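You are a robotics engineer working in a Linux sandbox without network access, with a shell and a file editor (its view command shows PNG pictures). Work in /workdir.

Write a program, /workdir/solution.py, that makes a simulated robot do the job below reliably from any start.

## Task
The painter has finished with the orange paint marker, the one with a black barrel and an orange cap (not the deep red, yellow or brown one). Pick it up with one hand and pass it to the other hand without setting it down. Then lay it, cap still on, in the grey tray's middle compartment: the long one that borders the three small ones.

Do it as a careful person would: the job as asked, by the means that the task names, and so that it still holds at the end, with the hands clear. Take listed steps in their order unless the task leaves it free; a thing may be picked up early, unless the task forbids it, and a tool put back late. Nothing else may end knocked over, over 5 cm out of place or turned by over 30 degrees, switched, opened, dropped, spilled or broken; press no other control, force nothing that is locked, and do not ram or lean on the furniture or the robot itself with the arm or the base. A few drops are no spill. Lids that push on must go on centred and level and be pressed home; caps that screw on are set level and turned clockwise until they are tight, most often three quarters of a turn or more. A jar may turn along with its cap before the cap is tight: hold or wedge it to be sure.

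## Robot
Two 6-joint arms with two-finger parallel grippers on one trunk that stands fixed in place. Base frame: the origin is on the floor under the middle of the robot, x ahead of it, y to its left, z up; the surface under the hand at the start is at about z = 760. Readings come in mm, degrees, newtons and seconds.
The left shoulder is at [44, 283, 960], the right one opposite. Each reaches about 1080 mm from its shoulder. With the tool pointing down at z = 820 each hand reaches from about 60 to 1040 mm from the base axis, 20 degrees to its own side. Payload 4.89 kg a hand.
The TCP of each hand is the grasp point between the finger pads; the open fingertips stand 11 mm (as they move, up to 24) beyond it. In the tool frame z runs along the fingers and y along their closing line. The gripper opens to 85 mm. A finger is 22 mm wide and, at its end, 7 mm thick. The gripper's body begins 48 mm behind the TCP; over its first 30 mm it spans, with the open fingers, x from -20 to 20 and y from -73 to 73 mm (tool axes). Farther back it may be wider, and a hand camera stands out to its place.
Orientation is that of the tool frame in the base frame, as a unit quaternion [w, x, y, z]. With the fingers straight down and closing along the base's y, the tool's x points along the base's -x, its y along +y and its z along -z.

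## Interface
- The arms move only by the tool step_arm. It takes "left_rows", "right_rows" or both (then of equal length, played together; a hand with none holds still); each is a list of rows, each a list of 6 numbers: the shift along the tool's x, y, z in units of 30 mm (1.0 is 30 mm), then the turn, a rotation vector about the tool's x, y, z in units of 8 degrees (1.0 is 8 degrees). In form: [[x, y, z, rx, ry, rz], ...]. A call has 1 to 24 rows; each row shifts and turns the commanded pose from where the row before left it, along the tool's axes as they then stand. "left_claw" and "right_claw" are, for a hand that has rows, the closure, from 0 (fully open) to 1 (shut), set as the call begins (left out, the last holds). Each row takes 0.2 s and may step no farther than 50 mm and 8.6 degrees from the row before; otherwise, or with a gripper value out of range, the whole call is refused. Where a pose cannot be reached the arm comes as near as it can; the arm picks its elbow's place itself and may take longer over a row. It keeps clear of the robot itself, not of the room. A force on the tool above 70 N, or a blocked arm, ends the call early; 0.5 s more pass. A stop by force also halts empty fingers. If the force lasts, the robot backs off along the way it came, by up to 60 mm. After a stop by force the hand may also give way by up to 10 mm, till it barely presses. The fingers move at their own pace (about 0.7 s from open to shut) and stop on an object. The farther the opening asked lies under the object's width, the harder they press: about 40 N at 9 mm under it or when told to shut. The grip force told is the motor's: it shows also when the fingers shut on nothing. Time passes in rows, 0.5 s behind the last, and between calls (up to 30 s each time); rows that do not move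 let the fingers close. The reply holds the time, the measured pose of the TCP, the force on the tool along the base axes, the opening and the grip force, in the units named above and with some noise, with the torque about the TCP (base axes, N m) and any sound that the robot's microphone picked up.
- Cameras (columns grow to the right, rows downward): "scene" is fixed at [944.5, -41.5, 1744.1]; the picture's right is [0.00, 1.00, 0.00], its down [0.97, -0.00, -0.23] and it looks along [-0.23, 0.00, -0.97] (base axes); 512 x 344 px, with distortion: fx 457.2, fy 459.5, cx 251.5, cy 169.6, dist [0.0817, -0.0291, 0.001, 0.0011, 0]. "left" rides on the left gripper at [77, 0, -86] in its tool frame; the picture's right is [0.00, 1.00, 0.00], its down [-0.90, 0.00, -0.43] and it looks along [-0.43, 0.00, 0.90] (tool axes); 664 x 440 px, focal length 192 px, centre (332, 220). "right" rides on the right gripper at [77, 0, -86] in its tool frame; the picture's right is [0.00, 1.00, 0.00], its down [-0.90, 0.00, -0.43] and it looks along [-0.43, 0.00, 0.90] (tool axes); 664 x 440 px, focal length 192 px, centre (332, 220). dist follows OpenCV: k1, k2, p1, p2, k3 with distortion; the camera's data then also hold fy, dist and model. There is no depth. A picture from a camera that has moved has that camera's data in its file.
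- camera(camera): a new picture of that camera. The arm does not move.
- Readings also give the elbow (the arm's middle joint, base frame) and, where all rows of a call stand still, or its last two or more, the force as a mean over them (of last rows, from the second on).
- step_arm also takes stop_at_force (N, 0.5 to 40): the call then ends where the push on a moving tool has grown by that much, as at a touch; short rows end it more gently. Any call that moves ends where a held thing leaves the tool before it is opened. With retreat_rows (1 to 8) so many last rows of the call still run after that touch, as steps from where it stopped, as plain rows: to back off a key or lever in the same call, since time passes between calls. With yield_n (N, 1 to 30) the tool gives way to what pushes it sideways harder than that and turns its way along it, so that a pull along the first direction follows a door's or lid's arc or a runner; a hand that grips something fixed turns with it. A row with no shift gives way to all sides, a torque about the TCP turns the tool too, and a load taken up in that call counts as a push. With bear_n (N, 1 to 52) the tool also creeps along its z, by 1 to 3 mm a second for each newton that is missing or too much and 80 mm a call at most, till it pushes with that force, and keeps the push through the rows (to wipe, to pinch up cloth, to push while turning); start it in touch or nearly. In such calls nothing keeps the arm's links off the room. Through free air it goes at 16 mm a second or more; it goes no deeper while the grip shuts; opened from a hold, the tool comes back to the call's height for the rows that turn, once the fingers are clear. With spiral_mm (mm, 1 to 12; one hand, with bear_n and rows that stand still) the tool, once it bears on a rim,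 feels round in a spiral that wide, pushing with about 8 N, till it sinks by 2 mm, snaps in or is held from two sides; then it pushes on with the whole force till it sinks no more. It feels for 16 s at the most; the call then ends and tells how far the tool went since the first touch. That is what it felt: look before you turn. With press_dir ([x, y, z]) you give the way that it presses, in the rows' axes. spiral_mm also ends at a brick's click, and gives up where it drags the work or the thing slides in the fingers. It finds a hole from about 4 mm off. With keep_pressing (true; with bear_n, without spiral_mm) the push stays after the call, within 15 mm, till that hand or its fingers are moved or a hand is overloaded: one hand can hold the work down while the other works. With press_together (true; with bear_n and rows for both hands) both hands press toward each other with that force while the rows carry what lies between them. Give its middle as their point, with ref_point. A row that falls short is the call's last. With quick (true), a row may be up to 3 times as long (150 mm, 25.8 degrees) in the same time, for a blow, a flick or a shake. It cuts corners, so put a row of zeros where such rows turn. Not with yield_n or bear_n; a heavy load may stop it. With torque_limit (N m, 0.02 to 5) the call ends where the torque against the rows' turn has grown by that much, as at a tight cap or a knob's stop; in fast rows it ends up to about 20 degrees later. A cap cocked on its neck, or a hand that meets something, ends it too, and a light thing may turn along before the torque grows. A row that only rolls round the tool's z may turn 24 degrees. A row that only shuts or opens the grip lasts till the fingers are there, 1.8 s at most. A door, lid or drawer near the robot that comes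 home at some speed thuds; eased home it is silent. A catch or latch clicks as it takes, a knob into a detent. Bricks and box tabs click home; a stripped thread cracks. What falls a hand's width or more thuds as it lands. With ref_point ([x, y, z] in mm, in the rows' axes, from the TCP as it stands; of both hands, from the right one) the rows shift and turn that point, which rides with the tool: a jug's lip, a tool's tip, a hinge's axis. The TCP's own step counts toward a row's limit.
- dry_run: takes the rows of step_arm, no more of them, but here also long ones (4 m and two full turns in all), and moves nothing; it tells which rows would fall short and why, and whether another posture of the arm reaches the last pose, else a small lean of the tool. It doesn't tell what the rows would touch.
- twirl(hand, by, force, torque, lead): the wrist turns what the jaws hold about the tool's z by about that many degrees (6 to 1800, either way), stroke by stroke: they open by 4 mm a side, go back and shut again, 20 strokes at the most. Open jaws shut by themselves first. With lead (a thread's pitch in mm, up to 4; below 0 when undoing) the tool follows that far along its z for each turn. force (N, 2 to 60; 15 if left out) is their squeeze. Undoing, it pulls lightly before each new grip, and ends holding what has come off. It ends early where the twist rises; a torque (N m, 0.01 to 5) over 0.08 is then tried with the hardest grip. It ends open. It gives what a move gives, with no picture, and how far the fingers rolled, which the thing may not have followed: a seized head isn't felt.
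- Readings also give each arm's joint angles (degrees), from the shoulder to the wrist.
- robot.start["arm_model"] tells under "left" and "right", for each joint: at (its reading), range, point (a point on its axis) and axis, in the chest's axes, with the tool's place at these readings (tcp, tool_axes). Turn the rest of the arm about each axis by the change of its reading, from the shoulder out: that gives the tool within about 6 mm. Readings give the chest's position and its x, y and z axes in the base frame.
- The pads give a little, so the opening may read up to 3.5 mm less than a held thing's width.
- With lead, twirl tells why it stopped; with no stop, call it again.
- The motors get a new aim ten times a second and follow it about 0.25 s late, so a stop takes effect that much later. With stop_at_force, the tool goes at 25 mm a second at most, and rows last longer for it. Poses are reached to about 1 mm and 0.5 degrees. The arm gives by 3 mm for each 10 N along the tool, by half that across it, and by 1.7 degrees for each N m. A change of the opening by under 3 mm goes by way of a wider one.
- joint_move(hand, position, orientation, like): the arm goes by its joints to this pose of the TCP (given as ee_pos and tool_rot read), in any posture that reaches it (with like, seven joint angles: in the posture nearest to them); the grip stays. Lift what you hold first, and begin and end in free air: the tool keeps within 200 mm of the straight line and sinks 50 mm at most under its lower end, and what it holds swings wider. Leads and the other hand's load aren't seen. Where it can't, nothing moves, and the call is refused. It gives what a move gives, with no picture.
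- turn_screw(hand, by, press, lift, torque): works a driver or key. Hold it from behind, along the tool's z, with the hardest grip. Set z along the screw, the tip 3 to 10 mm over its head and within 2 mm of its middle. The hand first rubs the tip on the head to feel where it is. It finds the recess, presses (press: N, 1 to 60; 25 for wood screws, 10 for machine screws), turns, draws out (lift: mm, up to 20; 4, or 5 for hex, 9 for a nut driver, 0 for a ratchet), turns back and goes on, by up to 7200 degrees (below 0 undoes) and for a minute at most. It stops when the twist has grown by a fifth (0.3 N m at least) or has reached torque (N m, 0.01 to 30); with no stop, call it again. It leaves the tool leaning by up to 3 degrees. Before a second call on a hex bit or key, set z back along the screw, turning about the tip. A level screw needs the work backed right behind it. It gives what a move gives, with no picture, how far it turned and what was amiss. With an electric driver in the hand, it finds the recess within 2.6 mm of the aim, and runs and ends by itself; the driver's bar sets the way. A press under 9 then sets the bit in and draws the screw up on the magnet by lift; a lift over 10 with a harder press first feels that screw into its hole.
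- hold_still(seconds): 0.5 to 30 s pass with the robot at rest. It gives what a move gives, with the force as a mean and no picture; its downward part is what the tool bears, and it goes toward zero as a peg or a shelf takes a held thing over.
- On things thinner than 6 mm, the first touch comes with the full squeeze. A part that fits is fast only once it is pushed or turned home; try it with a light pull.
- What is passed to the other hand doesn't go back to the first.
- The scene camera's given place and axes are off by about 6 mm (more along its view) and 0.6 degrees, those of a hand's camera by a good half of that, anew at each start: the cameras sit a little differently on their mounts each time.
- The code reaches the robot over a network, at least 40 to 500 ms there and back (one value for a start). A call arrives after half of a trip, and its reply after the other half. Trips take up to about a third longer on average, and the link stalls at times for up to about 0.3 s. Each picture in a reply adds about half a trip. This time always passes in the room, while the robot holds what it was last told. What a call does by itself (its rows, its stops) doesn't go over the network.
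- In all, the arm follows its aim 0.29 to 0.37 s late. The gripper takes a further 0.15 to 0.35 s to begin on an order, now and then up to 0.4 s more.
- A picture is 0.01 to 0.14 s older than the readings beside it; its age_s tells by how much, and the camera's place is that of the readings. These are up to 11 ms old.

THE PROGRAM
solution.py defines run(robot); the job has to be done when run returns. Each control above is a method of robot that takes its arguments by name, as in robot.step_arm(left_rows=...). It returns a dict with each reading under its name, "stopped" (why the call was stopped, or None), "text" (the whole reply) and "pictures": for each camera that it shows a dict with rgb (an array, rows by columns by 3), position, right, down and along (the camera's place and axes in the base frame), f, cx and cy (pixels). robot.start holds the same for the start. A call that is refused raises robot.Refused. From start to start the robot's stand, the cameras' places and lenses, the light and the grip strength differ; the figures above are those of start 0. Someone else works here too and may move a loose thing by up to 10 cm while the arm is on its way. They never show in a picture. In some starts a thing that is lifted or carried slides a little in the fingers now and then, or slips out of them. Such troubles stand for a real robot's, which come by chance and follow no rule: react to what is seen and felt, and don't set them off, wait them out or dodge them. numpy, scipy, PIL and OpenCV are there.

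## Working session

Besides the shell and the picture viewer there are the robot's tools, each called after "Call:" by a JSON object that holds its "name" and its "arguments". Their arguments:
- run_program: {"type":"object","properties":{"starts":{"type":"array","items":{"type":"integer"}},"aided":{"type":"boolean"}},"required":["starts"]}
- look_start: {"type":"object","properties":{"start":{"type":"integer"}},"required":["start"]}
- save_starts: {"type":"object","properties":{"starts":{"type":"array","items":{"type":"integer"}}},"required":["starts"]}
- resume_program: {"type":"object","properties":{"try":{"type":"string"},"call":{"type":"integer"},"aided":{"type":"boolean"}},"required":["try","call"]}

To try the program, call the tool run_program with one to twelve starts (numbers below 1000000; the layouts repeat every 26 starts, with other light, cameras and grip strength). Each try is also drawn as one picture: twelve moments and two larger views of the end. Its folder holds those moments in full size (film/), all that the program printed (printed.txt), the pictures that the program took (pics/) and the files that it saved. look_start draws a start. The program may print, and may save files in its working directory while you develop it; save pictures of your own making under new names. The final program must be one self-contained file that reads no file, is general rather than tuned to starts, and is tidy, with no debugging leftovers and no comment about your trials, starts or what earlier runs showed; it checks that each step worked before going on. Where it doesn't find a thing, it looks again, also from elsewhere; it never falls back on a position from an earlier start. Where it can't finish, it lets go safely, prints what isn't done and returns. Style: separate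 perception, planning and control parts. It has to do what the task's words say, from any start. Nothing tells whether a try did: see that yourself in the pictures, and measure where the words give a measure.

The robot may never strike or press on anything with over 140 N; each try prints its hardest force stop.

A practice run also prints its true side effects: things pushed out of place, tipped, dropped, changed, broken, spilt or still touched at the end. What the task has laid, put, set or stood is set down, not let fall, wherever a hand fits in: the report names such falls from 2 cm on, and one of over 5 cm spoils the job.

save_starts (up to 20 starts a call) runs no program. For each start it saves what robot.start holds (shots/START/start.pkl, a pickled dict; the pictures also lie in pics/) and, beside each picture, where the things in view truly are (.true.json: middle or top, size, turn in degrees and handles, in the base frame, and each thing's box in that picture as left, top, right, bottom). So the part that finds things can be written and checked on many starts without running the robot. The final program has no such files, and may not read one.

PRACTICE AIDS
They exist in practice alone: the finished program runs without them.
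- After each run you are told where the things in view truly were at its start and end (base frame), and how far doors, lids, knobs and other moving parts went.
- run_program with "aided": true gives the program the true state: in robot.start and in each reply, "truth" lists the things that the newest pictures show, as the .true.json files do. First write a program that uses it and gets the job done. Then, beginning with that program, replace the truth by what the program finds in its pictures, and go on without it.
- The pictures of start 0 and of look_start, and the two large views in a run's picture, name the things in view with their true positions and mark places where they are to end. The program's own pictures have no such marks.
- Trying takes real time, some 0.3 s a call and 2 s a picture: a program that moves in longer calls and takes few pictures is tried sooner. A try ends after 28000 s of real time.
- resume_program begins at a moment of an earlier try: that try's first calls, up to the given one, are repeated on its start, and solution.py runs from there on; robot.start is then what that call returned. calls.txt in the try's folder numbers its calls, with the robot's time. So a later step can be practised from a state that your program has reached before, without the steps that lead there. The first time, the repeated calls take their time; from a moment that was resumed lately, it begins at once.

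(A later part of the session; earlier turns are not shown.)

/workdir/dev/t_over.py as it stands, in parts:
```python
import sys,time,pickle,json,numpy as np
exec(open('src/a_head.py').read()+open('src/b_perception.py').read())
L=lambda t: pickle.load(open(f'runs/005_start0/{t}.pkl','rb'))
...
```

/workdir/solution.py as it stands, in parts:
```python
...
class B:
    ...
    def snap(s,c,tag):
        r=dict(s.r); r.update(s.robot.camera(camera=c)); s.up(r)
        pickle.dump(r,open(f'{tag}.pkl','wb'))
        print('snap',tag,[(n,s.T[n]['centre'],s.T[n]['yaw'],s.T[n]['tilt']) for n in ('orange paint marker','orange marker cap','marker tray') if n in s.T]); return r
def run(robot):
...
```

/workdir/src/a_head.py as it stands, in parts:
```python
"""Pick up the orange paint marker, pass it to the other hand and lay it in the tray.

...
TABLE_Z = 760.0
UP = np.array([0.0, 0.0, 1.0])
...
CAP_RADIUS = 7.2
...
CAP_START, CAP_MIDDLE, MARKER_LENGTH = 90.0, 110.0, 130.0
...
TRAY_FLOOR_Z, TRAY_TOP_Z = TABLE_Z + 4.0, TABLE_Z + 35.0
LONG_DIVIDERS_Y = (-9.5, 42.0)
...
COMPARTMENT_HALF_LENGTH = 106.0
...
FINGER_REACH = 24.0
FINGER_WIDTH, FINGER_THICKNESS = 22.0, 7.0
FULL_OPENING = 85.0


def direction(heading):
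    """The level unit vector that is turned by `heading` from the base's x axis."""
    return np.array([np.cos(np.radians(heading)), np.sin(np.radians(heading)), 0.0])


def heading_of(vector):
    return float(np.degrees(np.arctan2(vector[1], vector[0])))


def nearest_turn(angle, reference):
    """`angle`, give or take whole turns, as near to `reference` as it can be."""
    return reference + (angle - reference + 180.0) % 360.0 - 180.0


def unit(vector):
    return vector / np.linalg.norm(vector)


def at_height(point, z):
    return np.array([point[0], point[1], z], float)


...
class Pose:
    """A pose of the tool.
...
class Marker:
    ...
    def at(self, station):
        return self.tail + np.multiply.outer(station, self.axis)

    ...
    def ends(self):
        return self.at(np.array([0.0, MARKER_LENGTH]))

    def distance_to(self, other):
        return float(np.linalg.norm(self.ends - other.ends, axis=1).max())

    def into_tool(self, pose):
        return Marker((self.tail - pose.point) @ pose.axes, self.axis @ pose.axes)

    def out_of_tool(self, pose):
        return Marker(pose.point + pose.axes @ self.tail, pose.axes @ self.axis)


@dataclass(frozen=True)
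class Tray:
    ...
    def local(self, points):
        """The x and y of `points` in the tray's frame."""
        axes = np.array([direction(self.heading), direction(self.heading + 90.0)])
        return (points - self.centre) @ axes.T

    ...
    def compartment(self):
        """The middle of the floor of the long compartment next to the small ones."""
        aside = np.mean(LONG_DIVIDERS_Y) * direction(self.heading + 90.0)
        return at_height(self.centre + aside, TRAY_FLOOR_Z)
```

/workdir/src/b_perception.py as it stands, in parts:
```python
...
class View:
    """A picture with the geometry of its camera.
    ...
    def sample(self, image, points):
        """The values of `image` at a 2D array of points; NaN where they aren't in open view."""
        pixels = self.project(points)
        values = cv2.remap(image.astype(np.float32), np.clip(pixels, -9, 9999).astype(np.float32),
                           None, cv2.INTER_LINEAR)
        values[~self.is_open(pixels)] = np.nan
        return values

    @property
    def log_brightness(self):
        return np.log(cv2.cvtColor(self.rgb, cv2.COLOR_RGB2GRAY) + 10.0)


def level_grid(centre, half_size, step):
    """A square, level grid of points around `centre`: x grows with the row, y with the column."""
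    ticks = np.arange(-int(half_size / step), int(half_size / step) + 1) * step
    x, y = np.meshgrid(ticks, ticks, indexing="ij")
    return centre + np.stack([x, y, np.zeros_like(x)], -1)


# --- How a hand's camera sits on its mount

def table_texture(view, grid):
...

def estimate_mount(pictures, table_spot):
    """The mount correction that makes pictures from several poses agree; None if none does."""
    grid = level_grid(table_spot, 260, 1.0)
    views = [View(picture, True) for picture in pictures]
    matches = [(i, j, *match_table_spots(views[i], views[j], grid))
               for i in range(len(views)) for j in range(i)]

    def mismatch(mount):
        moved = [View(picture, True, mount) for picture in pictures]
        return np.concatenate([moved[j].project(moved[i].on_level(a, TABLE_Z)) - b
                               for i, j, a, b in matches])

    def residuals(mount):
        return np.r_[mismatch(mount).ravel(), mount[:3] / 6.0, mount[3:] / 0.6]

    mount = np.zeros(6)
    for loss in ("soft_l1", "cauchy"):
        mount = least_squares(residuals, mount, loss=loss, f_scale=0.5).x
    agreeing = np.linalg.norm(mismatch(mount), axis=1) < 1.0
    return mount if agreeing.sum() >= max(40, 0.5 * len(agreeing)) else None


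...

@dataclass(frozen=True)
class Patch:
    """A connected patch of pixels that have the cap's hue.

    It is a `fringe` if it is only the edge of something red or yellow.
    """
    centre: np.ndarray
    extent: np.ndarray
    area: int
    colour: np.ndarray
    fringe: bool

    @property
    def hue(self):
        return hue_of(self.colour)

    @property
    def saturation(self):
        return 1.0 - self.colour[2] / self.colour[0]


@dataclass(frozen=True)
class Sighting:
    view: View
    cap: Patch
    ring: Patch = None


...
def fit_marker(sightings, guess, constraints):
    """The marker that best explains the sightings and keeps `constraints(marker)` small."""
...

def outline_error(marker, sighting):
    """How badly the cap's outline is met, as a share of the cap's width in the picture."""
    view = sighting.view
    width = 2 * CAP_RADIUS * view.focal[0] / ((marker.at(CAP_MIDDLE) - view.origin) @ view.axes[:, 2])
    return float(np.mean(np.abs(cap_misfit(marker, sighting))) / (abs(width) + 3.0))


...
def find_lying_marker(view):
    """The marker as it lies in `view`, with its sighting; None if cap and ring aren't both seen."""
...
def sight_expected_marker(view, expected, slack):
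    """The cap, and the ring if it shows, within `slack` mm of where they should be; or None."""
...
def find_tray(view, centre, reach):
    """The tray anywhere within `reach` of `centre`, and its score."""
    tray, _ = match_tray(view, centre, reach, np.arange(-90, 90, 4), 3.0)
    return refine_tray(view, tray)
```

```bash
cd /workdir; python - <<'EOF'
p='src/a_head.py'; s=open(p).read()
s=s.replace('''    @property
    def axes(self):
        angles = [self.heading, self.roll, 180.0 - self.lean]
        return Rotation.from_euler("ZXY", angles, degrees=True).as_matrix()

    def shifted(self, offset):
        return replace(self, point=self.point + offset)

    def with_spot_at(self, spot, place):
        """The same orientation, moved so that `spot` (tool frame) comes to lie at `place`."""
        return replace(self, point=place - self.axes @ np.asarray(spot, float))
''','''    @classmethod
    def of(cls, point, rotation, near_heading):
        heading, roll, pitch = rotation.as_euler("ZXY", degrees=True)
        return cls(point, nearest_turn(heading, near_heading), nearest_turn(180.0 - pitch, 0.0), roll)

    @property
    def angles(self):
        return np.array([self.heading, self.lean, self.roll])

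    @property
    def rotation(self):
        return Rotation.from_euler("ZXY", [self.heading, self.roll, 180.0 - self.lean], degrees=True)

    @property
    def axes(self):
        return self.rotation.as_matrix()

    def shifted(self, offset):
        return replace(self, point=self.point + offset)

    def backed_off(self, distance):
        return self.shifted(-distance * self.axes[:, 2])

    def not_below(self, z):
        return self.shifted(max(z - self.point[2], 0.0) * UP)

    def towards(self, other, share):
        return Pose(self.point + share * (other.point - self.point),
                    *(self.angles + share * (other.angles - self.angles)))

    def gap_to(self, other):
        """The distance and, roughly, the turn between two poses."""
        return np.linalg.norm(other.point - self.point), np.linalg.norm(other.angles - self.angles)
''')
s=s.replace('''
    def into_tool(self, pose):
        return Marker((self.tail - pose.point) @ pose.axes, self.axis @ pose.axes)

    def out_of_tool(self, pose):
        return Marker(pose.point + pose.axes @ self.tail, pose.axes @ self.axis)
''','''

@dataclass(frozen=True)
class Grip:
    """How the marker sits between the pads.

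    It crosses their middle at `station`, `depth` behind the fingertips. `sense` is 1 if the cap
    points away from the hand's camera, else -1. `lean` is the hand's when the marker is level.
    """
    station: float
    sense: int
    lean: float = 0.0
    depth: float = 6.0

    @classmethod
    def of(cls, marker, pose):
        tail, axis = (marker.tail - pose.point) @ pose.axes, marker.axis @ pose.axes
        sense, station = (1 if axis[0] < 0 else -1), -tail[0] / axis[0]
        lean = np.degrees(np.arctan2(sense * axis[2], -sense * axis[0]))
        return cls(station, sense, lean, FINGER_REACH - tail[2] - station * axis[2])

    def marker(self, pose):
        """Where the marker is when the hand is at `pose`."""
        lean = np.radians(self.lean)
        axis = pose.axes @ [-np.cos(lean), 0.0, np.sin(lean)] * self.sense
        return Marker(pose.backed_off(self.depth - FINGER_REACH).point - self.station * axis, axis)
''')
s=s.replace('''FINGER_WIDTH, FINGER_THICKNESS = 22.0, 7.0
FULL_OPENING = 85.0
''','''FULL_OPENING = 85.0
''')
open(p,'w').write(s)

p='src/b_perception.py'; s=open(p).read()
s=s.replace('''def outline_error(marker, sighting):''','''def lies_between_pads(expected, pose):
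    """Constraints for a marker that a hand at `pose` holds, somewhere near `expected`."""
    def constraints(marker):
        aside = (marker.ends - pose.point) @ pose.axes[:, 1]
        return np.r_[aside / 0.7, (marker.ends - expected.ends).ravel() / 25.0]
    return constraints


def outline_error(marker, sighting):''')
s=s.replace('''# --- How a hand's camera sits on its mount
''','''def barest_spot(view, spots):
    """Of `spots`, the one around which the table is plainest."""
    def clutter(spot):
        top = view.sample(view.log_brightness, level_grid(at_height(spot, TABLE_Z), 100, 4.0))
        return np.std(np.nan_to_num(top, nan=0.0))
    return min(spots, key=clutter)


# --- How a hand's camera sits on its mount
''')
open(p,'w').write(s)
EOF
cat > src/c_planning.py <<'EOF'


# ----------------------------------------------------------------------------------------------
# Planning. `side` is 1 for the left hand and -1 for the right.
# ----------------------------------------------------------------------------------------------

SHOULDER_X, SHOULDER_Y = 44.0, 283.0
WRIST_RANGE = 168.0

TRAVEL_Z = TABLE_Z + 120.0      # of an empty hand's TCP
CARRY_Z = TRAY_TOP_Z + 20.0     # of the marker: clear of the tray, and not far to fall
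HOVER_HEIGHTS = (100.0, 45.0)

# The hands meet in a V about the marker, so that their bodies stay apart.
HAND_OVER_ROLL, HAND_OVER_LEAN, HAND_OVER_SPACING, HAND_OVER_DEPTH = 45.0, 25.0, 55.0, 9.0
LAYING_LEANS = (12.0, 32.0)     # the wrist stays on the robot's side, the camera above the rim


def neutral_heading(side, point):
    """The heading at which the wrist is in the middle of its range."""
    return heading_of(point - np.array([SHOULDER_X, side * SHOULDER_Y, 0.0]))


def grip_pose(side, marker, grip, roll=0.0):
    """The pose in which a hand holds `marker` with `grip`, as nearly as its wrist allows."""
    spot, ahead = marker.at(grip.station), grip.sense * marker.axis
    neutral = neutral_heading(side, spot)
    heading = neutral + np.clip(nearest_turn(heading_of(ahead) - neutral, 0.0), -WRIST_RANGE, WRIST_RANGE)
    slope = Rotation.from_rotvec(np.arcsin(ahead[2]) * direction(heading - 90.0))
    pose = Pose.of(spot, slope * Pose(spot, heading, grip.lean, roll).rotation, heading)
    return pose.backed_off(FINGER_REACH - grip.depth)


def giver_grips(side, marker):
    """Grips by the tail, which leave the rest of the barrel to the other hand; best first."""
    return [Grip(station, 1, lean) for lean in (0.0, 12.0) for station in (15.0, 6.0, 22.0)]


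def taker_grips(side, marker):
    """Grips with which the marker can be laid in the tray; best first."""
    outwards = direction(neutral_heading(side, marker.tail))
    sense = 1 if marker.axis @ outwards > 0 else -1
    return [Grip(station, sense, LAYING_LEANS[0]) for station in (66.0, 45.0, 25.0)]


def park_pose(side):
    return Pose(np.array([500.0, side * 330.0, TABLE_Z + 170.0]))


def calibration_spot(side):
    return np.array([620.0, side * 230.0, TABLE_Z])


def calibration_poses(side):
    """Three looks at the same patch of the table."""
    above = calibration_spot(side) + 140.0 * UP
    return [Pose(above, -45.0), Pose(above + [40.0, 0.0, 0.0], 0.0, 25.0), Pose(above, 45.0)]


def sweep_poses(side):
    """Looks over a hand's half of the table, with the wrist kept back from what stands on it."""
    return [Pose(np.array([x, side * y, TABLE_Z + 200.0]), 0.0, lean)
            for x, lean in ((780.0, 22.0), (580.0, 0.0)) for y in (60.0, 280.0)]


def tray_heading(side, tray):
    """The way along the tray's compartments that leads away from the robot."""
    neutral = neutral_heading(side, tray.centre)
    return neutral + nearest_turn(2.0 * (tray.heading - neutral), 0.0) / 2.0


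def tray_survey_pose(side, tray):
    heading = tray_heading(side, tray)
    return Pose(at_height(tray.centre - 100.0 * direction(heading), TABLE_Z + 150.0), heading, 28.0)


def hand_over_spots(side):
    return [np.array([x, side * y, CARRY_Z]) for x in (560.0, 600.0) for y in (40.0, 80.0, 120.0)]


def offer_pose(side, grip, spot):
    """The giver holds the marker level at `spot`, with its cap towards the other hand."""
    axis = direction(-90.0 * side)
    return grip_pose(side, Marker(spot - 0.5 * MARKER_LENGTH * axis, axis), grip, -side * HAND_OVER_ROLL)


def taking_grip(giver_grip):
    return Grip(giver_grip.station + HAND_OVER_SPACING, -1, HAND_OVER_LEAN, HAND_OVER_DEPTH)


def taking_pose(side, marker, grip):
    return grip_pose(side, marker, grip, side * HAND_OVER_ROLL)


def laying_pose(side, tray, grip, z):
    """The marker is at the height `z`, along the middle of the compartment, in its nearer part."""
    ahead = direction(tray_heading(side, tray))
    middle = at_height(tray.compartment, z) - (COMPARTMENT_HALF_LENGTH - MARKER_LENGTH / 2 - 20.0) * ahead
    marker = Marker(middle - 0.5 * MARKER_LENGTH * grip.sense * ahead, grip.sense * ahead)
    return grip_pose(side, marker, replace(grip, lean=np.clip(grip.lean, *LAYING_LEANS)))


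def lies_in_compartment(marker, tray):
    along, across = tray.local(marker.ends).T
    return bool(np.all(np.abs(along) < COMPARTMENT_HALF_LENGTH + 8.0)
                and np.all((across > LONG_DIVIDERS_Y[0]) & (across < LONG_DIVIDERS_Y[1]))
                and np.all(marker.ends[:, 2] < TRAY_FLOOR_Z + 20.0))
EOF
cat > src/d_control.py <<'EOF'


# ----------------------------------------------------------------------------------------------
# Control
# ----------------------------------------------------------------------------------------------

SHIFT_UNIT, TURN_UNIT, MOST_ROWS = 30.0, 8.0, 24
HOLDING_WIDTHS = (9.0, 17.0)
TOUCH_FORCE = 4.0


class Trouble(Exception):
    """The job can't go on."""


class Dropped(Exception):
    """The marker has left the hand."""


def rows_along(path, step, turn_step=6.0):
    """The rows of step_arm that lead from the first pose of `path` through the others."""
    poses = path[:1]
    for start, end in zip(path, path[1:]):
        distance, turn = start.gap_to(end)
        count = int(np.ceil(max(distance / step, turn / turn_step)))
        poses += [start.towards(end, (index + 1) / count) for index in range(count)]
    rows = [np.r_[(after.point - before.point) @ before.axes / SHIFT_UNIT,
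                  (before.rotation.inv() * after.rotation).as_rotvec(degrees=True) / TURN_UNIT].tolist()
            for before, after in zip(poses, poses[1:])]
    return rows or [[0.0] * 6]


class Hand:
    """An arm with its gripper and camera. Both hands share one dict of the newest readings."""

    def __init__(self, robot, name, readings):
        self.robot, self.name, self.readings = robot, name, readings
        self.side = 1 if name == "left" else -1
        self.mount = np.zeros(6)
        self.grip = None
        self.aim = Pose(np.zeros(3))
        self.aim = self.pose

    @property
    def pose(self):
        w, x, y, z = self.readings[f"{self.name}_tool_rot"]
        point = np.array(self.readings[f"{self.name}_ee_pos"], float)
        return Pose.of(point, Rotation.from_quat([x, y, z, w]), self.aim.heading)

    @property
    def holds_marker(self):
        return HOLDING_WIDTHS[0] < self.readings[f"{self.name}_grip_width"] < HOLDING_WIDTHS[1]

    def look(self):
        return View(self.robot.camera(camera=self.name)["pictures"][self.name], True, self.mount)

    def can_reach(self, *path):
        rows = rows_along([self.aim, *path], step=300.0, turn_step=30.0)
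        return "fall short" not in self.robot.dry_run(**{f"{self.name}_rows": rows})["text"]

    def check_grip(self):
        if self.grip is not None and not self.holds_marker:
            self.grip = None
            raise Dropped

    def _step(self, rows, opening=None, **options):
        options[f"{self.name}_rows"] = rows
        if opening is not None:
            options[f"{self.name}_claw"] = 1.0 - opening / FULL_OPENING
        self.readings.update(self.robot.step_arm(**options))
        return self.readings["stopped"]

    def _follow(self, path, step, **options):
        """Runs the path and keeps track of the commanded pose; tells why it was stopped, if it was."""
        rows = rows_along([self.aim, *path], step)
        self.aim, stopped = path[-1], None
        while rows and not stopped:
            stopped = self._step(rows[:MOST_ROWS], **options)
            rows = rows[MOST_ROWS:]
        distance, turn = self.aim.gap_to(self.pose)
        self.aim = self.aim.towards(self.pose, 1.0 if stopped or distance > 6 or turn > 3 else 0.3)
        if stopped and self.grip is not None:
            self.readings.update(self.robot.hold_still(seconds=0.5))
        self.check_grip()
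        return stopped

    def move(self, *path, step=35.0, opening=None):
        """Goes through the poses of `path`, which lead through free air."""
        stopped = self._follow(list(path), step, opening=opening)
        if stopped:
            raise Trouble(f"the {self.name} arm was {stopped}")

    def feel_to(self, pose, force=TOUCH_FORCE):
        """Goes slowly to `pose`; tells whether a touch ended the move."""
        return bool(self._follow([pose], 5.0, stop_at_force=force))

    def travel(self, pose, opening=None):
        """Goes to `pose`, high enough to clear what lies on the table."""
        self.move(self.aim.not_below(TRAVEL_Z), pose.not_below(TRAVEL_Z), pose, opening=opening)

    def close_on(self, grip):
        """Shuts the fingers; tells whether they now hold the marker."""
        self._step([[0.0] * 6], opening=0.0)
        self.grip = grip if self.holds_marker else None
        return self.holds_marker

    def release(self, opening):
        self.grip = None
        self._step([[0.0] * 6], opening=opening)
EOF
cat > src/e_job.py <<'EOF'


# ----------------------------------------------------------------------------------------------
# The job
# ----------------------------------------------------------------------------------------------

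ATTEMPTS = 6
PICK_OPENING, TAKING_OPENING, RELEASE_OPENING = 28.0, 34.0, 19.0
TRAY_SEEN = 0.42
WORKSPACE_CENTRE, WORKSPACE_REACH = np.array([750.0, 0.0, TABLE_Z]), 420.0


class Job:
    def __init__(self, robot):
        self.robot = robot
        readings = dict(robot.start)
        self.hands = [Hand(robot, name, readings) for name in ("left", "right")]
        self.to_do = ["pick the marker up", "pass it to the other hand", "lay it in the tray"]
        self.marker = self.tray = None

    def do(self):
        for hand in self.hands:
            self.calibrate(hand)
        self.tray, self.marker = self.search_tray(), self.search_marker()
        giver, taker = self.hands if self.marker.tail[1] > self.tray.centre[1] else self.hands[::-1]
        self.survey_tray(taker)
        self.park(taker)
        self.keep_trying(self.pick_and_pass, giver, taker)
        self.keep_trying(self.put_away, taker)
        self.to_do = []
        self.park(taker)

    def keep_trying(self, step, *hands):
        for _ in range(ATTEMPTS):
            try:
                if step(*hands):
                    return
            except Dropped:
                print("The marker slipped out of the fingers.")
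        raise Trouble(f"no luck in {ATTEMPTS} attempts")

    def park(self, hand):
        if hand.aim.gap_to(park_pose(hand.side))[0] > 20:
            hand.travel(park_pose(hand.side))

    # --- Looking

    def scene(self):
        return View(self.robot.camera(camera="scene")["pictures"]["scene"], False)

    def calibrate(self, hand):
        pictures = []
        for pose in calibration_poses(hand.side):
            hand.travel(pose, FULL_OPENING)
            pictures.append(hand.look().picture)
        mount = estimate_mount(pictures, calibration_spot(hand.side))
        if mount is not None:
            hand.mount = mount
        self.park(hand)

    def search(self, find, name):
        """Shows `find` one view of the table after another, till it finds its thing."""
        free_hands = [hand for hand in self.hands if hand.grip is None]
        for hand in free_hands:
            self.park(hand)
        for _ in range(2):
            found = find(self.scene())
            if found is not None:
                return found
            for hand in free_hands:
                for pose in sweep_poses(hand.side):
                    hand.travel(pose, FULL_OPENING)
                    found = find(hand.look())
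                    if found is not None:
                        break
                self.park(hand)
                if found is not None:
                    return found
        raise Trouble(f"the {name} is nowhere to be seen")

    def search_marker(self):
        return self.search(find_lying_marker, "orange marker")[0]

    def search_tray(self):
        def find(view):
            tray, score = find_tray(view, WORKSPACE_CENTRE, WORKSPACE_REACH)
            return tray if score > TRAY_SEEN else None
        return self.search(find, "tray")

    def update_tray(self, view):
        """Measures the tray in `view`, where it was or near by; tells whether it shows."""
        tray, score = refine_tray(view, self.tray)
        if score < 0.55:
            tray, score = max((tray, score), find_tray(view, self.tray.centre, 130.0), key=lambda m: m[1])
        if score > TRAY_SEEN:
            self.tray = tray
        return score > TRAY_SEEN

    def survey_tray(self, hand):
        for _ in range(3):
            hand.travel(tray_survey_pose(hand.side, self.tray))
            if self.update_tray(hand.look()):
                return
            hand.travel(park_pose(hand.side))
            self.tray = self.search_tray()
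        raise Trouble("the tray can't be made out from near by")

    def measure_grip(self, holder, view):
        """Updates how the marker sits in `holder`; tells whether `view` shows its cap."""
        expected = holder.grip.marker(holder.pose)
        sighting = sight_expected_marker(view, expected, 45.0)
        if sighting is None:
            return False
        marker = fit_marker([sighting], expected, lies_between_pads(expected, holder.pose))
        if outline_error(marker, sighting) > 0.12:
            return False
        holder.grip = Grip.of(marker, holder.pose)
        return True

    # --- Picking up

    def home_in(self, hand, grip):
        """Comes down over the marker, measuring it on the way; tells whether it stayed in view."""
        sightings = []
        for _ in range(8):
            above = grip_pose(hand.side, self.marker, grip).shifted(HOVER_HEIGHTS[len(sightings)] * UP)
            if sightings:
                hand.move(above, step=20.0, opening=PICK_OPENING)
            else:
                hand.travel(above, FULL_OPENING)
            found = find_lying_marker(hand.look())
            if found is None:
                return False
            marker, sighting = found
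            if marker.distance_to(self.marker) > (15.0 if sightings else 35.0):
                self.marker, sightings = marker, []
                continue
            sightings.append(sighting)
            self.marker = fit_marker(sightings, marker, lies_on_table)
            if len(sightings) == len(HOVER_HEIGHTS):
                return True
        return False

    def grasp(self, hand, grip):
        """Feels down till the fingertips are on the table, shuts them and lifts the marker."""
        pose = grip_pose(hand.side, self.marker, replace(grip, depth=12.0))
        hand.move(pose.shifted(32.0 * UP), step=15.0)
        if hand.feel_to(pose):
            hand.move(hand.aim.shifted(1.0 * UP))
        reached = Grip.of(self.marker, hand.pose)
        if reached.depth > 1.0 and sight_expected_marker(hand.look(), self.marker, 10.0) is not None:
            if not hand.close_on(reached):
                hand.release(PICK_OPENING)
        hand.move(hand.aim.shifted(max(CARRY_Z - self.marker.at(grip.station)[2], 30.0) * UP), step=15.0)
        return hand.grip is not None

    def pick_up(self, hand, plan_grips):
        blocked = []
        for _ in range(ATTEMPTS + 2):
            if self.marker is None:
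                self.marker = self.search_marker()
            grips = sorted(plan_grips(hand.side, self.marker), key=blocked.count)
            grip = next((grip for grip in grips if self.can_pick(hand, grip)), None)
            if grip is None:
                raise Trouble(f"the marker is out of the {hand.name} hand's reach")
            if not self.home_in(hand, grip):
                self.marker = None
            elif self.grasp(hand, grip):
                self.marker = None
                return
            else:
                blocked.append(grip)
        raise Trouble("the marker can't be gripped")

    def can_pick(self, hand, grip):
        pose = grip_pose(hand.side, self.marker, grip)
        return hand.can_reach(pose.shifted(HOVER_HEIGHTS[0] * UP), pose)

    # --- Passing

    def pick_and_pass(self, giver, taker):
        if giver.grip is None:
            self.marker = None if "pick" not in self.to_do[0] else self.marker
            self.park(taker)
            self.pick_up(giver, giver_grips)
            self.to_do = self.to_do[-2:]
        spot = barest_spot(View(self.robot.start["pictures"]["scene"], False), hand_over_spots(giver.side))
        giver.move(offer_pose(giver.side, giver.grip, spot), step=30.0)
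        if not self.take_over(giver, taker):
            return False
        self.to_do = self.to_do[-1:]
        return True

    def take_over(self, giver, taker):
        def target():
            return taking_pose(taker.side, giver.grip.marker(giver.pose), taking_grip(giver.grip))

        taker.travel(target().backed_off(120.0), TAKING_OPENING)
        for distance in (70.0, 35.0):
            taker.move(target().backed_off(distance), step=20.0)
            giver.check_grip()
            if not self.measure_grip(giver, taker.look()):
                taker.move(taker.aim.backed_off(120.0 - distance))
                return False
        taker.move(target().backed_off(28.0))
        taker.feel_to(target())
        grip = Grip.of(giver.grip.marker(giver.pose), taker.pose)
        if grip.depth < 3.0 or not taker.close_on(grip):
            taker.release(TAKING_OPENING)
            taker.move(taker.aim.backed_off(120.0))
            giver.check_grip()
            return False
        giver.release(TAKING_OPENING)
        giver.move(giver.aim.backed_off(70.0), step=20.0)
        self.park(giver)
        return True

    # --- Laying down

    def put_away(self, hand):
        hand.check_grip()
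        if hand.grip is None:
            if self.lies_in_place(hand):
                return True
            self.pick_up(hand, taker_grips)
        return self.lay(hand) and self.lies_in_place(hand)

    def align_over_compartment(self, hand):
        def target():
            return laying_pose(hand.side, self.tray, hand.grip, CARRY_Z)

        self.measure_grip(hand, hand.look())
        entry = target().shifted(-130.0 * direction(target().heading))
        hand.move(entry, target(), step=30.0)
        for _ in range(6):
            view = hand.look()
            self.measure_grip(hand, view)
            if not self.update_tray(view):
                self.survey_tray(hand)
                hand.travel(target())
                continue
            distance, turn = hand.pose.gap_to(target())
            if distance < 5.0 and turn < 3.0:
                return True
            hand.move(target(), step=20.0)
        return False

    def lay(self, hand):
        if not self.align_over_compartment(hand):
            return False
        above = laying_pose(hand.side, self.tray, hand.grip, CARRY_Z)
        hand.move(above.shifted(-5.0 * UP))
        hand.feel_to(laying_pose(hand.side, self.tray, hand.grip, TRAY_FLOOR_Z))
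        height = hand.grip.marker(hand.pose).at(MARKER_LENGTH / 2)[2] - TRAY_FLOOR_Z - CAP_RADIUS
        if height < 14.0:
            hand.move(hand.aim.shifted(1.0 * UP))
            hand.release(RELEASE_OPENING)
        hand.move(above, step=12.0)
        return hand.grip is None

    def lies_in_place(self, hand):
        """Looks whether the marker, with its cap on, lies in the compartment."""
        self.survey_tray(hand)
        found = find_lying_marker(hand.look())
        self.marker = None if found is None else found[0]
        return found is not None and lies_in_compartment(self.marker, self.tray)

    # --- Giving up

    def let_go_safely(self):
        """Sets the marker down if a hand still holds it, and takes both hands out of the way."""
        for hand in self.hands:
            try:
                if hand.grip is not None:
                    height = hand.grip.marker(hand.pose).ends[:, 2].min() - TABLE_Z
                    hand.feel_to(hand.aim.shifted(-height * UP))
                    hand.release(RELEASE_OPENING)
                self.park(hand)
            except (Trouble, Dropped, self.robot.Refused) as trouble:
                print(f"The {hand.name} hand didn't get clear: {trouble}")


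def run(robot):
    job = Job(robot)
    try:
        job.do()
    except (Trouble, robot.Refused) as trouble:
        job.let_go_safely()
        print(f"Stopped, as {trouble}. Not done: {', '.join(job.to_do) or 'park the hands'}.")
    else:
        print("Done: the orange marker lies in the tray's middle compartment.")
EOF
cat > dev/log.py <<'EOF'


# ---- dev logging
import time as _time, functools as _ft, pickle as _pk
np.set_printoptions(suppress=True, linewidth=220, precision=1)
_T = {}
_F = open('log.txt', 'w')
def _p(*a):
    print(*a, file=_F, flush=True)
def _tm():
    if 'orange paint marker' not in _T or 'orange marker cap' not in _T: return None
    b, c = np.array(_T['orange paint marker']['centre']), np.array(_T['orange marker cap']['centre'])
    a = unit(c - b); return Marker(b - 61.5 * a, a)
def _g(g): return None if g is None else 'G(s%.1f %+d l%.1f d%.1f)' % (g.station, g.sense, g.lean, g.depth)
class _R:
    def __init__(s, robot): s.r = robot; s.start = robot.start; s.Refused = robot.Refused; s.n = 0; s.job = None; s.pn = 0
    def __getattr__(s, name):
        def call(**kw):
            s.n += 1
            r = getattr(s.r, name)(**kw)
            old = {k: v['centre'] for k, v in _T.items()}
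            for t in r.get('truth', []) or []: _T[t['name']] = t
            if name == 'camera':
                s.pn += 1
                m = _tm(); o = []
                if m is not None:
                    o += ['TRUE tail', m.tail, 'h%.0f sl%.0f' % (heading_of(m.axis), np.degrees(np.arcsin(m.axis[2])))]
                    o += [h.name + ' ' + _g(Grip.of(m, h.pose)) for h in s.job.hands if h.grip is not None]
                if 'marker tray' in _T: o += ['tray', _T['marker tray']['centre'], _T['marker tray']['yaw']]
                mv = [(k, old[k], v['centre']) for k, v in _T.items() if k in old and 'orange' not in k and np.linalg.norm(np.subtract(old[k], v['centre'])) > 4]
                _p('  #%d cam %s p%d' % (s.n, kw['camera'], s.pn), *o, *(['MOVED', mv] if mv else []))
            elif name == 'dry_run':
                _p('  #%d dry' % s.n, r['text'][:150])
            else:
                h = 'left' if 'left_rows' in kw else 'right'
                _p('  #%d %s %s n%d t%.1f' % (s.n, name, h, len(kw.get(h + '_rows', [])), r['clock']), r[h + '_ee_pos'], 'w', r['left_grip_width'], r['right_grip_width'], 'F', r[h + '_force'], 'j7 %.0f' % r[h + '_joint angles'][-1],
                   (r['stopped'] or '')[:130], [l[:150] for l in r['text'].split('\n') if not l.startswith(('left', 'right', 'chest', 'clock', 'stopped'))] or '')
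            return r
        return call
def _wrap(cls, name, show):
    f = getattr(cls, name)
    def w(self, *a, **k):
        _p('>', name, *[getattr(x, 'name', _g(x) if isinstance(x, Grip) else '') for x in a])
        r = f(self, *a, **k); _p('<', name, r if isinstance(r, (bool, np.bool_)) else '', *show(self, *a)); return r
    setattr(cls, name, w)
def _mk(j, *a): return ['marker', None] if j.marker is None else ['tail', j.marker.tail, 'h%.0f sl%.0f' % (heading_of(j.marker.axis), np.degrees(np.arcsin(j.marker.axis[2])))]
for _n, _s in dict(calibrate=lambda j, h: [np.round(h.mount, 2).tolist()], home_in=_mk, lies_in_place=_mk, grasp=lambda j, h, *a: [_g(h.grip)], measure_grip=lambda j, h, *a: [_g(h.grip)],
                   update_tray=lambda j, *a: [j.tray.centre, j.tray.heading], search=lambda *a: [], take_over=lambda j, g, t: [_g(t.grip)], lay=lambda *a: []).items():
    if hasattr(Job, _n): _wrap(Job, _n, _s)
_rt = refine_tray
def refine_tray(view, tray):
    r = _rt(view, tray); _p('    refine_tray %.2f' % r[1], r[0].centre, r[0].heading); return r
_init = Job.__init__
def _i(self, robot): _init(self, robot); robot.job = self
Job.__init__ = _i
_run = run
def run(robot):
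    r = _R(robot); t0 = _time.process_time()
    _run(r); print('calls', r.n, 'pics', r.pn, 'cpu %.0f' % (_time.process_time() - t0), 'clock', r.job.hands[0].readings['clock'])
EOF
cat > dev/build.sh <<'EOF'
#!/bin/bash
cd /workdir
cat src/a_head.py src/b_perception.py src/c_planning.py src/d_control.py src/e_job.py > dev/clean.py
cat dev/clean.py "$@" > solution.py
python -c "import ast;ast.parse(open('solution.py').read())"
EOF
chmod +x dev/build.sh; dev/build.sh dev/log.py; python - <<'EOF'
exec(open('/workdir/dev/clean.py').read())
np.set_printoptions(suppress=True,precision=2)
m=Marker(np.array([865,104,767.]),unit(direction(57)+[0,0,.2]))
for g in (Grip(15,1),Grip(70,-1,25,9)):
  for roll in (0,45):
    p=grip_pose(1,m,g,roll); print(p,Grip.of(m,p),g.marker(p).distance_to(m))
o=offer_pose(1,Grip(15,1),np.array([560,80,815.])); print(o,o.axes[:,2])
t=taking_pose(-1,Grip(15,1).marker(o),taking_grip(Grip(15,1))); print(t,t.axes[:,2])
print(laying_pose(-1,Tray(np.array([960,-110,793.]),180.),taking_grip(Grip(15,1)),815))
import scipy; print(scipy.__version__)
EOF
```

```text
Pose(point=array([871.09, 113.38, 787.59]), heading=np.float64(57.0), lean=np.float64(11.30993247402023), roll=np.float64(0.0)) Grip(station=np.float64(15.000000000000007), sense=1, lean=np.float64(1.3476958224762584e-14), depth=np.float64(6.000000000000007)) 2.842170943040401e-14
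Pose(point=array([882.33, 107.31, 782.42]), heading=np.float64(68.09580328313638), lean=np.float64(15.793169048263962), roll=np.float64(43.89788624801398)) Grip(station=np.float64(14.99999999999996), sense=1, lean=np.float64(6.439419978744086e-16), depth=np.float64(6.000000000000039)) 1.1368683772161603e-13
Pose(point=array([904.32, 164.54, 795.3 ]), heading=np.float64(-123.00000000000001), lean=np.float64(13.6900675259798), roll=np.float64(0.0)) Grip(station=np.float64(70.00000000000003), sense=-1, lean=np.float64(25.000000000000025), depth=np.float64(8.999999999999982)) 1.1368683772161603e-13
Pose(point=array([896.68, 170.43, 791.4 ]), heading=np.float64(-134.09580328313638), lean=np.float64(9.206830951736038), roll=np.float64(43.89788624801401)) Grip(station=np.float64(69.99999999999999), sense=-1, lean=np.float64(24.999999999999986), depth=np.float64(8.999999999999964)) 1.1457157353758233e-13
Pose(point=array([572.73, 130.  , 827.73]), heading=np.float64(-90.0), lean=np.float64(0.0), roll=np.float64(-45.0)) [-0.71 -0.   -0.71]
Pose(point=array([550.39,  68.66, 824.61]), heading=np.float64(90.0), lean=np.float64(25.0), roll=np.float64(-45.0)) [ 0.64  0.42 -0.64]
Pose(point=array([ 927.66, -126.25,  828.59]), heading=np.float64(2.842170943040401e-14), lean=np.float64(25.0), roll=np.float64(0.0))
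1.16.1
```

Call:
{"name": "run_program", "arguments": {"starts": [0,1], "aided": true}}

```text
start 0: the program crashed; ended at 3 s after 2 calls; force stops 0; side effects: none; picture: runs/008_start0/film.png
truly, at the start (base frame, mm): orange paint marker middle [898.0, 156.0, 767.0], turned -123.0 degrees; tray top [960.0, -94.0, 764.0], turned 0.0 degrees; drawing pencil middle [620.0, -150.0, 764.0], turned -90.0 degrees; ruler middle [550.0, -150.0, 761.0], turned -90.0 degrees; title card middle [725.0, -225.0, 762.0]; ink pad middle [760.0, -375.0, 768.0], turned -90.0 degrees; paper test strip middle [812.0, 169.0, 761.0]; pink marker cap middle [828.0, 311.0, 768.0], turned 147.0 degrees; eraser middle [750.0, -120.0, 766.0], turned -164.0 degrees; pink paint marker middle [856.0, 261.0, 766.0], turned -110.0 degrees; plum paint marker middle [794.0, 412.0, 767.0], turned -125.0 degrees; white paint marker middle [808.0, 399.0, 768.0], turned -155.0 degrees; stained backing sheet middle [826.0, 380.0, 760.0]; yellow paint marker middle [893.0, 206.0, 767.0], turned -123.0 degrees; daisy sketch card middle [740.0, -35.0, 762.0]; wooden stamp middle [885.0, -415.0, 791.0], turned -10.0 degrees
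truly, at the end (base frame, mm): orange paint marker middle [898.0, 156.0, 767.0], turned -123.0 degrees; tray top [960.0, -94.0, 764.0], turned 0.0 degrees; paper test strip middle [812.0, 169.0, 761.0]; pink marker cap middle [828.0, 311.0, 768.0], turned 147.0 degrees; pink paint marker middle [856.0, 261.0, 766.0], turned -110.0 degrees; plum paint marker middle [794.0, 412.0, 767.0], turned -125.0 degrees; white paint marker middle [808.0, 399.0, 768.0], turned -155.0 degrees; stained backing sheet middle [826.0, 380.0, 760.0]; yellow paint marker middle [893.0, 206.0, 767.0], turned -123.0 degrees; flower painting middle [868.0, 384.0, 762.0]; daisy sketch card middle [740.0, -35.0, 762.0]; white marker cap middle [825.0, 444.0, 769.0], turned -155.0 degrees; plum marker cap middle [813.0, 457.0, 769.0], turned -126.0 degrees; red paint marker middle [925.0, 225.0, 767.0], turned -126.0 degrees; yellow marker cap middle [920.0, 246.0, 767.0], turned -123.0 degrees; orange marker cap middle [924.0, 197.0, 767.0], turned -123.0 degrees
Traceback (most recent call last):
  File "solution.py", line 1109, in run
    _run(r); print('calls', r.n, 'pics', r.pn, 'cpu %.0f' % (_time.process_time() - t0), 'clock', r.job.hands[0].readings['clock'])
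    ~~~~^^^
  File "solution.py", line 1045, in run
    job.do()
    ~~~~~~^^
  File "solution.py", line 782, in do
    self.calibrate(hand)
    ~~~~~~~~~~~~~~^^^^^^
  File "solution.py", line 1094, in w
    r = f(self, *a, **k); _p('<', name, r if isinstance(r, (bool, np.bool_)) else '', *show(self, *a)); return r
  File "solution.py", line 814, in calibrate
    pictures.append(hand.look().picture)
                    ~~~~~~~~~^^
  File "solution.py", line 705, in look
    return View(self.robot.camera(camera=self.name)["pictures"][self.name], True, self.mount)
                ~~~~~~~~~~~~~~~~~^^^^^^^^^^^^^^^^^^
  File "solution.py", line 1071, in call
    old = {k: v['centre'] for k, v in _T.items()}
              ~^^^^^^^^^^
KeyError: 'centre'

start 1: the program crashed; ended at 3 s after 2 calls; force stops 0; side effects: none; picture: runs/008_start1/film.png
truly, at the start (base frame, mm): orange paint marker middle [798.0, 106.0, 767.0], turned -123.0 degrees; tray top [860.0, -144.0, 764.0], turned 0.0 degrees; white paint marker middle [708.0, 349.0, 768.0], turned -155.0 degrees; plum paint marker middle [694.0, 362.0, 767.0], turned -125.0 degrees; pink marker cap middle [728.0, 261.0, 768.0], turned 147.0 degrees; stained backing sheet middle [726.0, 330.0, 760.0]; white marker cap middle [725.0, 394.0, 769.0], turned -155.0 degrees; plum marker cap middle [713.0, 407.0, 769.0], turned -126.0 degrees; flower painting middle [768.0, 334.0, 762.0]; drawing pencil middle [520.0, -200.0, 764.0], turned -90.0 degrees; pink paint marker middle [756.0, 211.0, 766.0], turned -110.0 degrees; ruler middle [450.0, -200.0, 761.0], turned -90.0 degrees; title card middle [625.0, -275.0, 762.0]; yellow marker cap middle [820.0, 196.0, 767.0], turned -123.0 degrees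; eraser middle [650.0, -170.0, 766.0], turned -164.0 degrees; dark blue paint marker middle [781.0, 449.0, 767.0], turned -37.0 degrees
truly, at the end (base frame, mm): orange paint marker middle [798.0, 106.0, 767.0], turned -123.0 degrees; tray top [860.0, -144.0, 764.0], turned 0.0 degrees; pink marker cap middle [728.0, 261.0, 768.0], turned 147.0 degrees; pink paint marker middle [756.0, 211.0, 766.0], turned -110.0 degrees; white paint marker middle [708.0, 349.0, 768.0], turned -155.0 degrees; plum paint marker middle [694.0, 362.0, 767.0], turned -125.0 degrees; paper test strip middle [712.0, 119.0, 761.0]; stained backing sheet middle [726.0, 330.0, 760.0]; flower painting middle [768.0, 334.0, 762.0]; yellow paint marker middle [793.0, 156.0, 767.0], turned -123.0 degrees; white marker cap middle [725.0, 394.0, 769.0], turned -155.0 degrees; plum marker cap middle [713.0, 407.0, 769.0], turned -126.0 degrees; yellow marker cap middle [820.0, 196.0, 767.0], turned -123.0 degrees; red paint marker middle [825.0, 175.0, 767.0], turned -126.0 degrees; orange marker cap middle [824.0, 147.0, 767.0], turned -123.0 degrees; red marker cap middle [852.0, 215.0, 767.0], turned -126.0 degrees
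Traceback (most recent call last):
  File "solution.py", line 1109, in run
    _run(r); print('calls', r.n, 'pics', r.pn, 'cpu %.0f' % (_time.process_time() - t0), 'clock', r.job.hands[0].readings['clock'])
    ~~~~^^^
  File "solution.py", line 1045, in run
    job.do()
    ~~~~~~^^
  File "solution.py", line 782, in do
    self.calibrate(hand)
    ~~~~~~~~~~~~~~^^^^^^
  File "solution.py", line 1094, in w
    r = f(self, *a, **k); _p('<', name, r if isinstance(r, (bool, np.bool_)) else '', *show(self, *a)); return r
  File "solution.py", line 814, in calibrate
    pictures.append(hand.look().picture)
                    ~~~~~~~~~^^
  File "solution.py", line 705, in look
    return View(self.robot.camera(camera=self.name)["pictures"][self.name], True, self.mount)
                ~~~~~~~~~~~~~~~~~^^^^^^^^^^^^^^^^^^
  File "solution.py", line 1071, in call
    old = {k: v['centre'] for k, v in _T.items()}
              ~^^^^^^^^^^
KeyError: 'centre'
```

```bash
cd /workdir; sed -i "s/for t in r.get('truth', \[\]) or \[\]: _T\[t\['name'\]\] = t/_T.update({t['name']: t for t in r.get('truth', []) or [] if 'centre' in t})/" dev/log.py; dev/build.sh dev/log.py; wc -l src/*
```

```text
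  164 src/a_head.py
  379 src/b_perception.py
  107 src/c_planning.py
  109 src/d_control.py
  291 src/e_job.py
 1050 total
```

Call:
{"name": "run_program", "arguments": {"starts": [0], "aided": true}}

```text
start 0: the program ran to its end; ended at 107 s after 56 calls; force stops 0; side effects: none; picture: runs/009_start0/film.png
truly, at the start (base frame, mm): orange paint marker middle [898.0, 156.0, 767.0], turned -123.0 degrees; tray top [960.0, -94.0, 764.0], turned 0.0 degrees; drawing pencil middle [620.0, -150.0, 764.0], turned -90.0 degrees; ruler middle [550.0, -150.0, 761.0], turned -90.0 degrees; title card middle [725.0, -225.0, 762.0]; ink pad middle [760.0, -375.0, 768.0], turned -90.0 degrees; paper test strip middle [812.0, 169.0, 761.0]; pink marker cap middle [828.0, 311.0, 768.0], turned 147.0 degrees; eraser middle [750.0, -120.0, 766.0], turned -164.0 degrees; pink paint marker middle [856.0, 261.0, 766.0], turned -110.0 degrees; plum paint marker middle [794.0, 412.0, 767.0], turned -125.0 degrees; white paint marker middle [808.0, 399.0, 768.0], turned -155.0 degrees; stained backing sheet middle [826.0, 380.0, 760.0]; yellow paint marker middle [893.0, 206.0, 767.0], turned -123.0 degrees; daisy sketch card middle [740.0, -35.0, 762.0]; wooden stamp middle [885.0, -415.0, 791.0], turned -10.0 degrees
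truly, at the end (base frame, mm): orange paint marker middle [940.0, -94.0, 771.0], turned -90.0 degrees; tray top [960.0, -93.0, 764.0], turned 0.0 degrees; ruler middle [550.0, -150.0, 761.0], turned -90.0 degrees; drawing pencil middle [620.0, -150.0, 764.0], turned -90.0 degrees; ink pad middle [760.0, -375.0, 768.0], turned -90.0 degrees; title card middle [725.0, -225.0, 762.0]; plum paint marker middle [794.0, 412.0, 767.0], turned -125.0 degrees; white paint marker middle [808.0, 399.0, 768.0], turned -155.0 degrees; pink marker cap middle [828.0, 311.0, 768.0], turned 147.0 degrees; eraser middle [750.0, -120.0, 766.0], turned -164.0 degrees; stained backing sheet middle [826.0, 380.0, 760.0]; plum marker cap middle [813.0, 457.0, 769.0], turned -126.0 degrees; white marker cap middle [825.0, 444.0, 769.0], turned -155.0 degrees; paper test strip middle [812.0, 169.0, 761.0]; pink paint marker middle [856.0, 261.0, 766.0], turned -110.0 degrees; flower painting middle [868.0, 384.0, 762.0]
truly, parts that move: desk lamp switch slides from 0 (shut) to 2 (open) mm: -0 at the start, -0 to -0 on the way, -0 at the end
Done: the orange marker lies in the tray's middle compartment.
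calls 56 pics 18 cpu 14 clock 107.0
```

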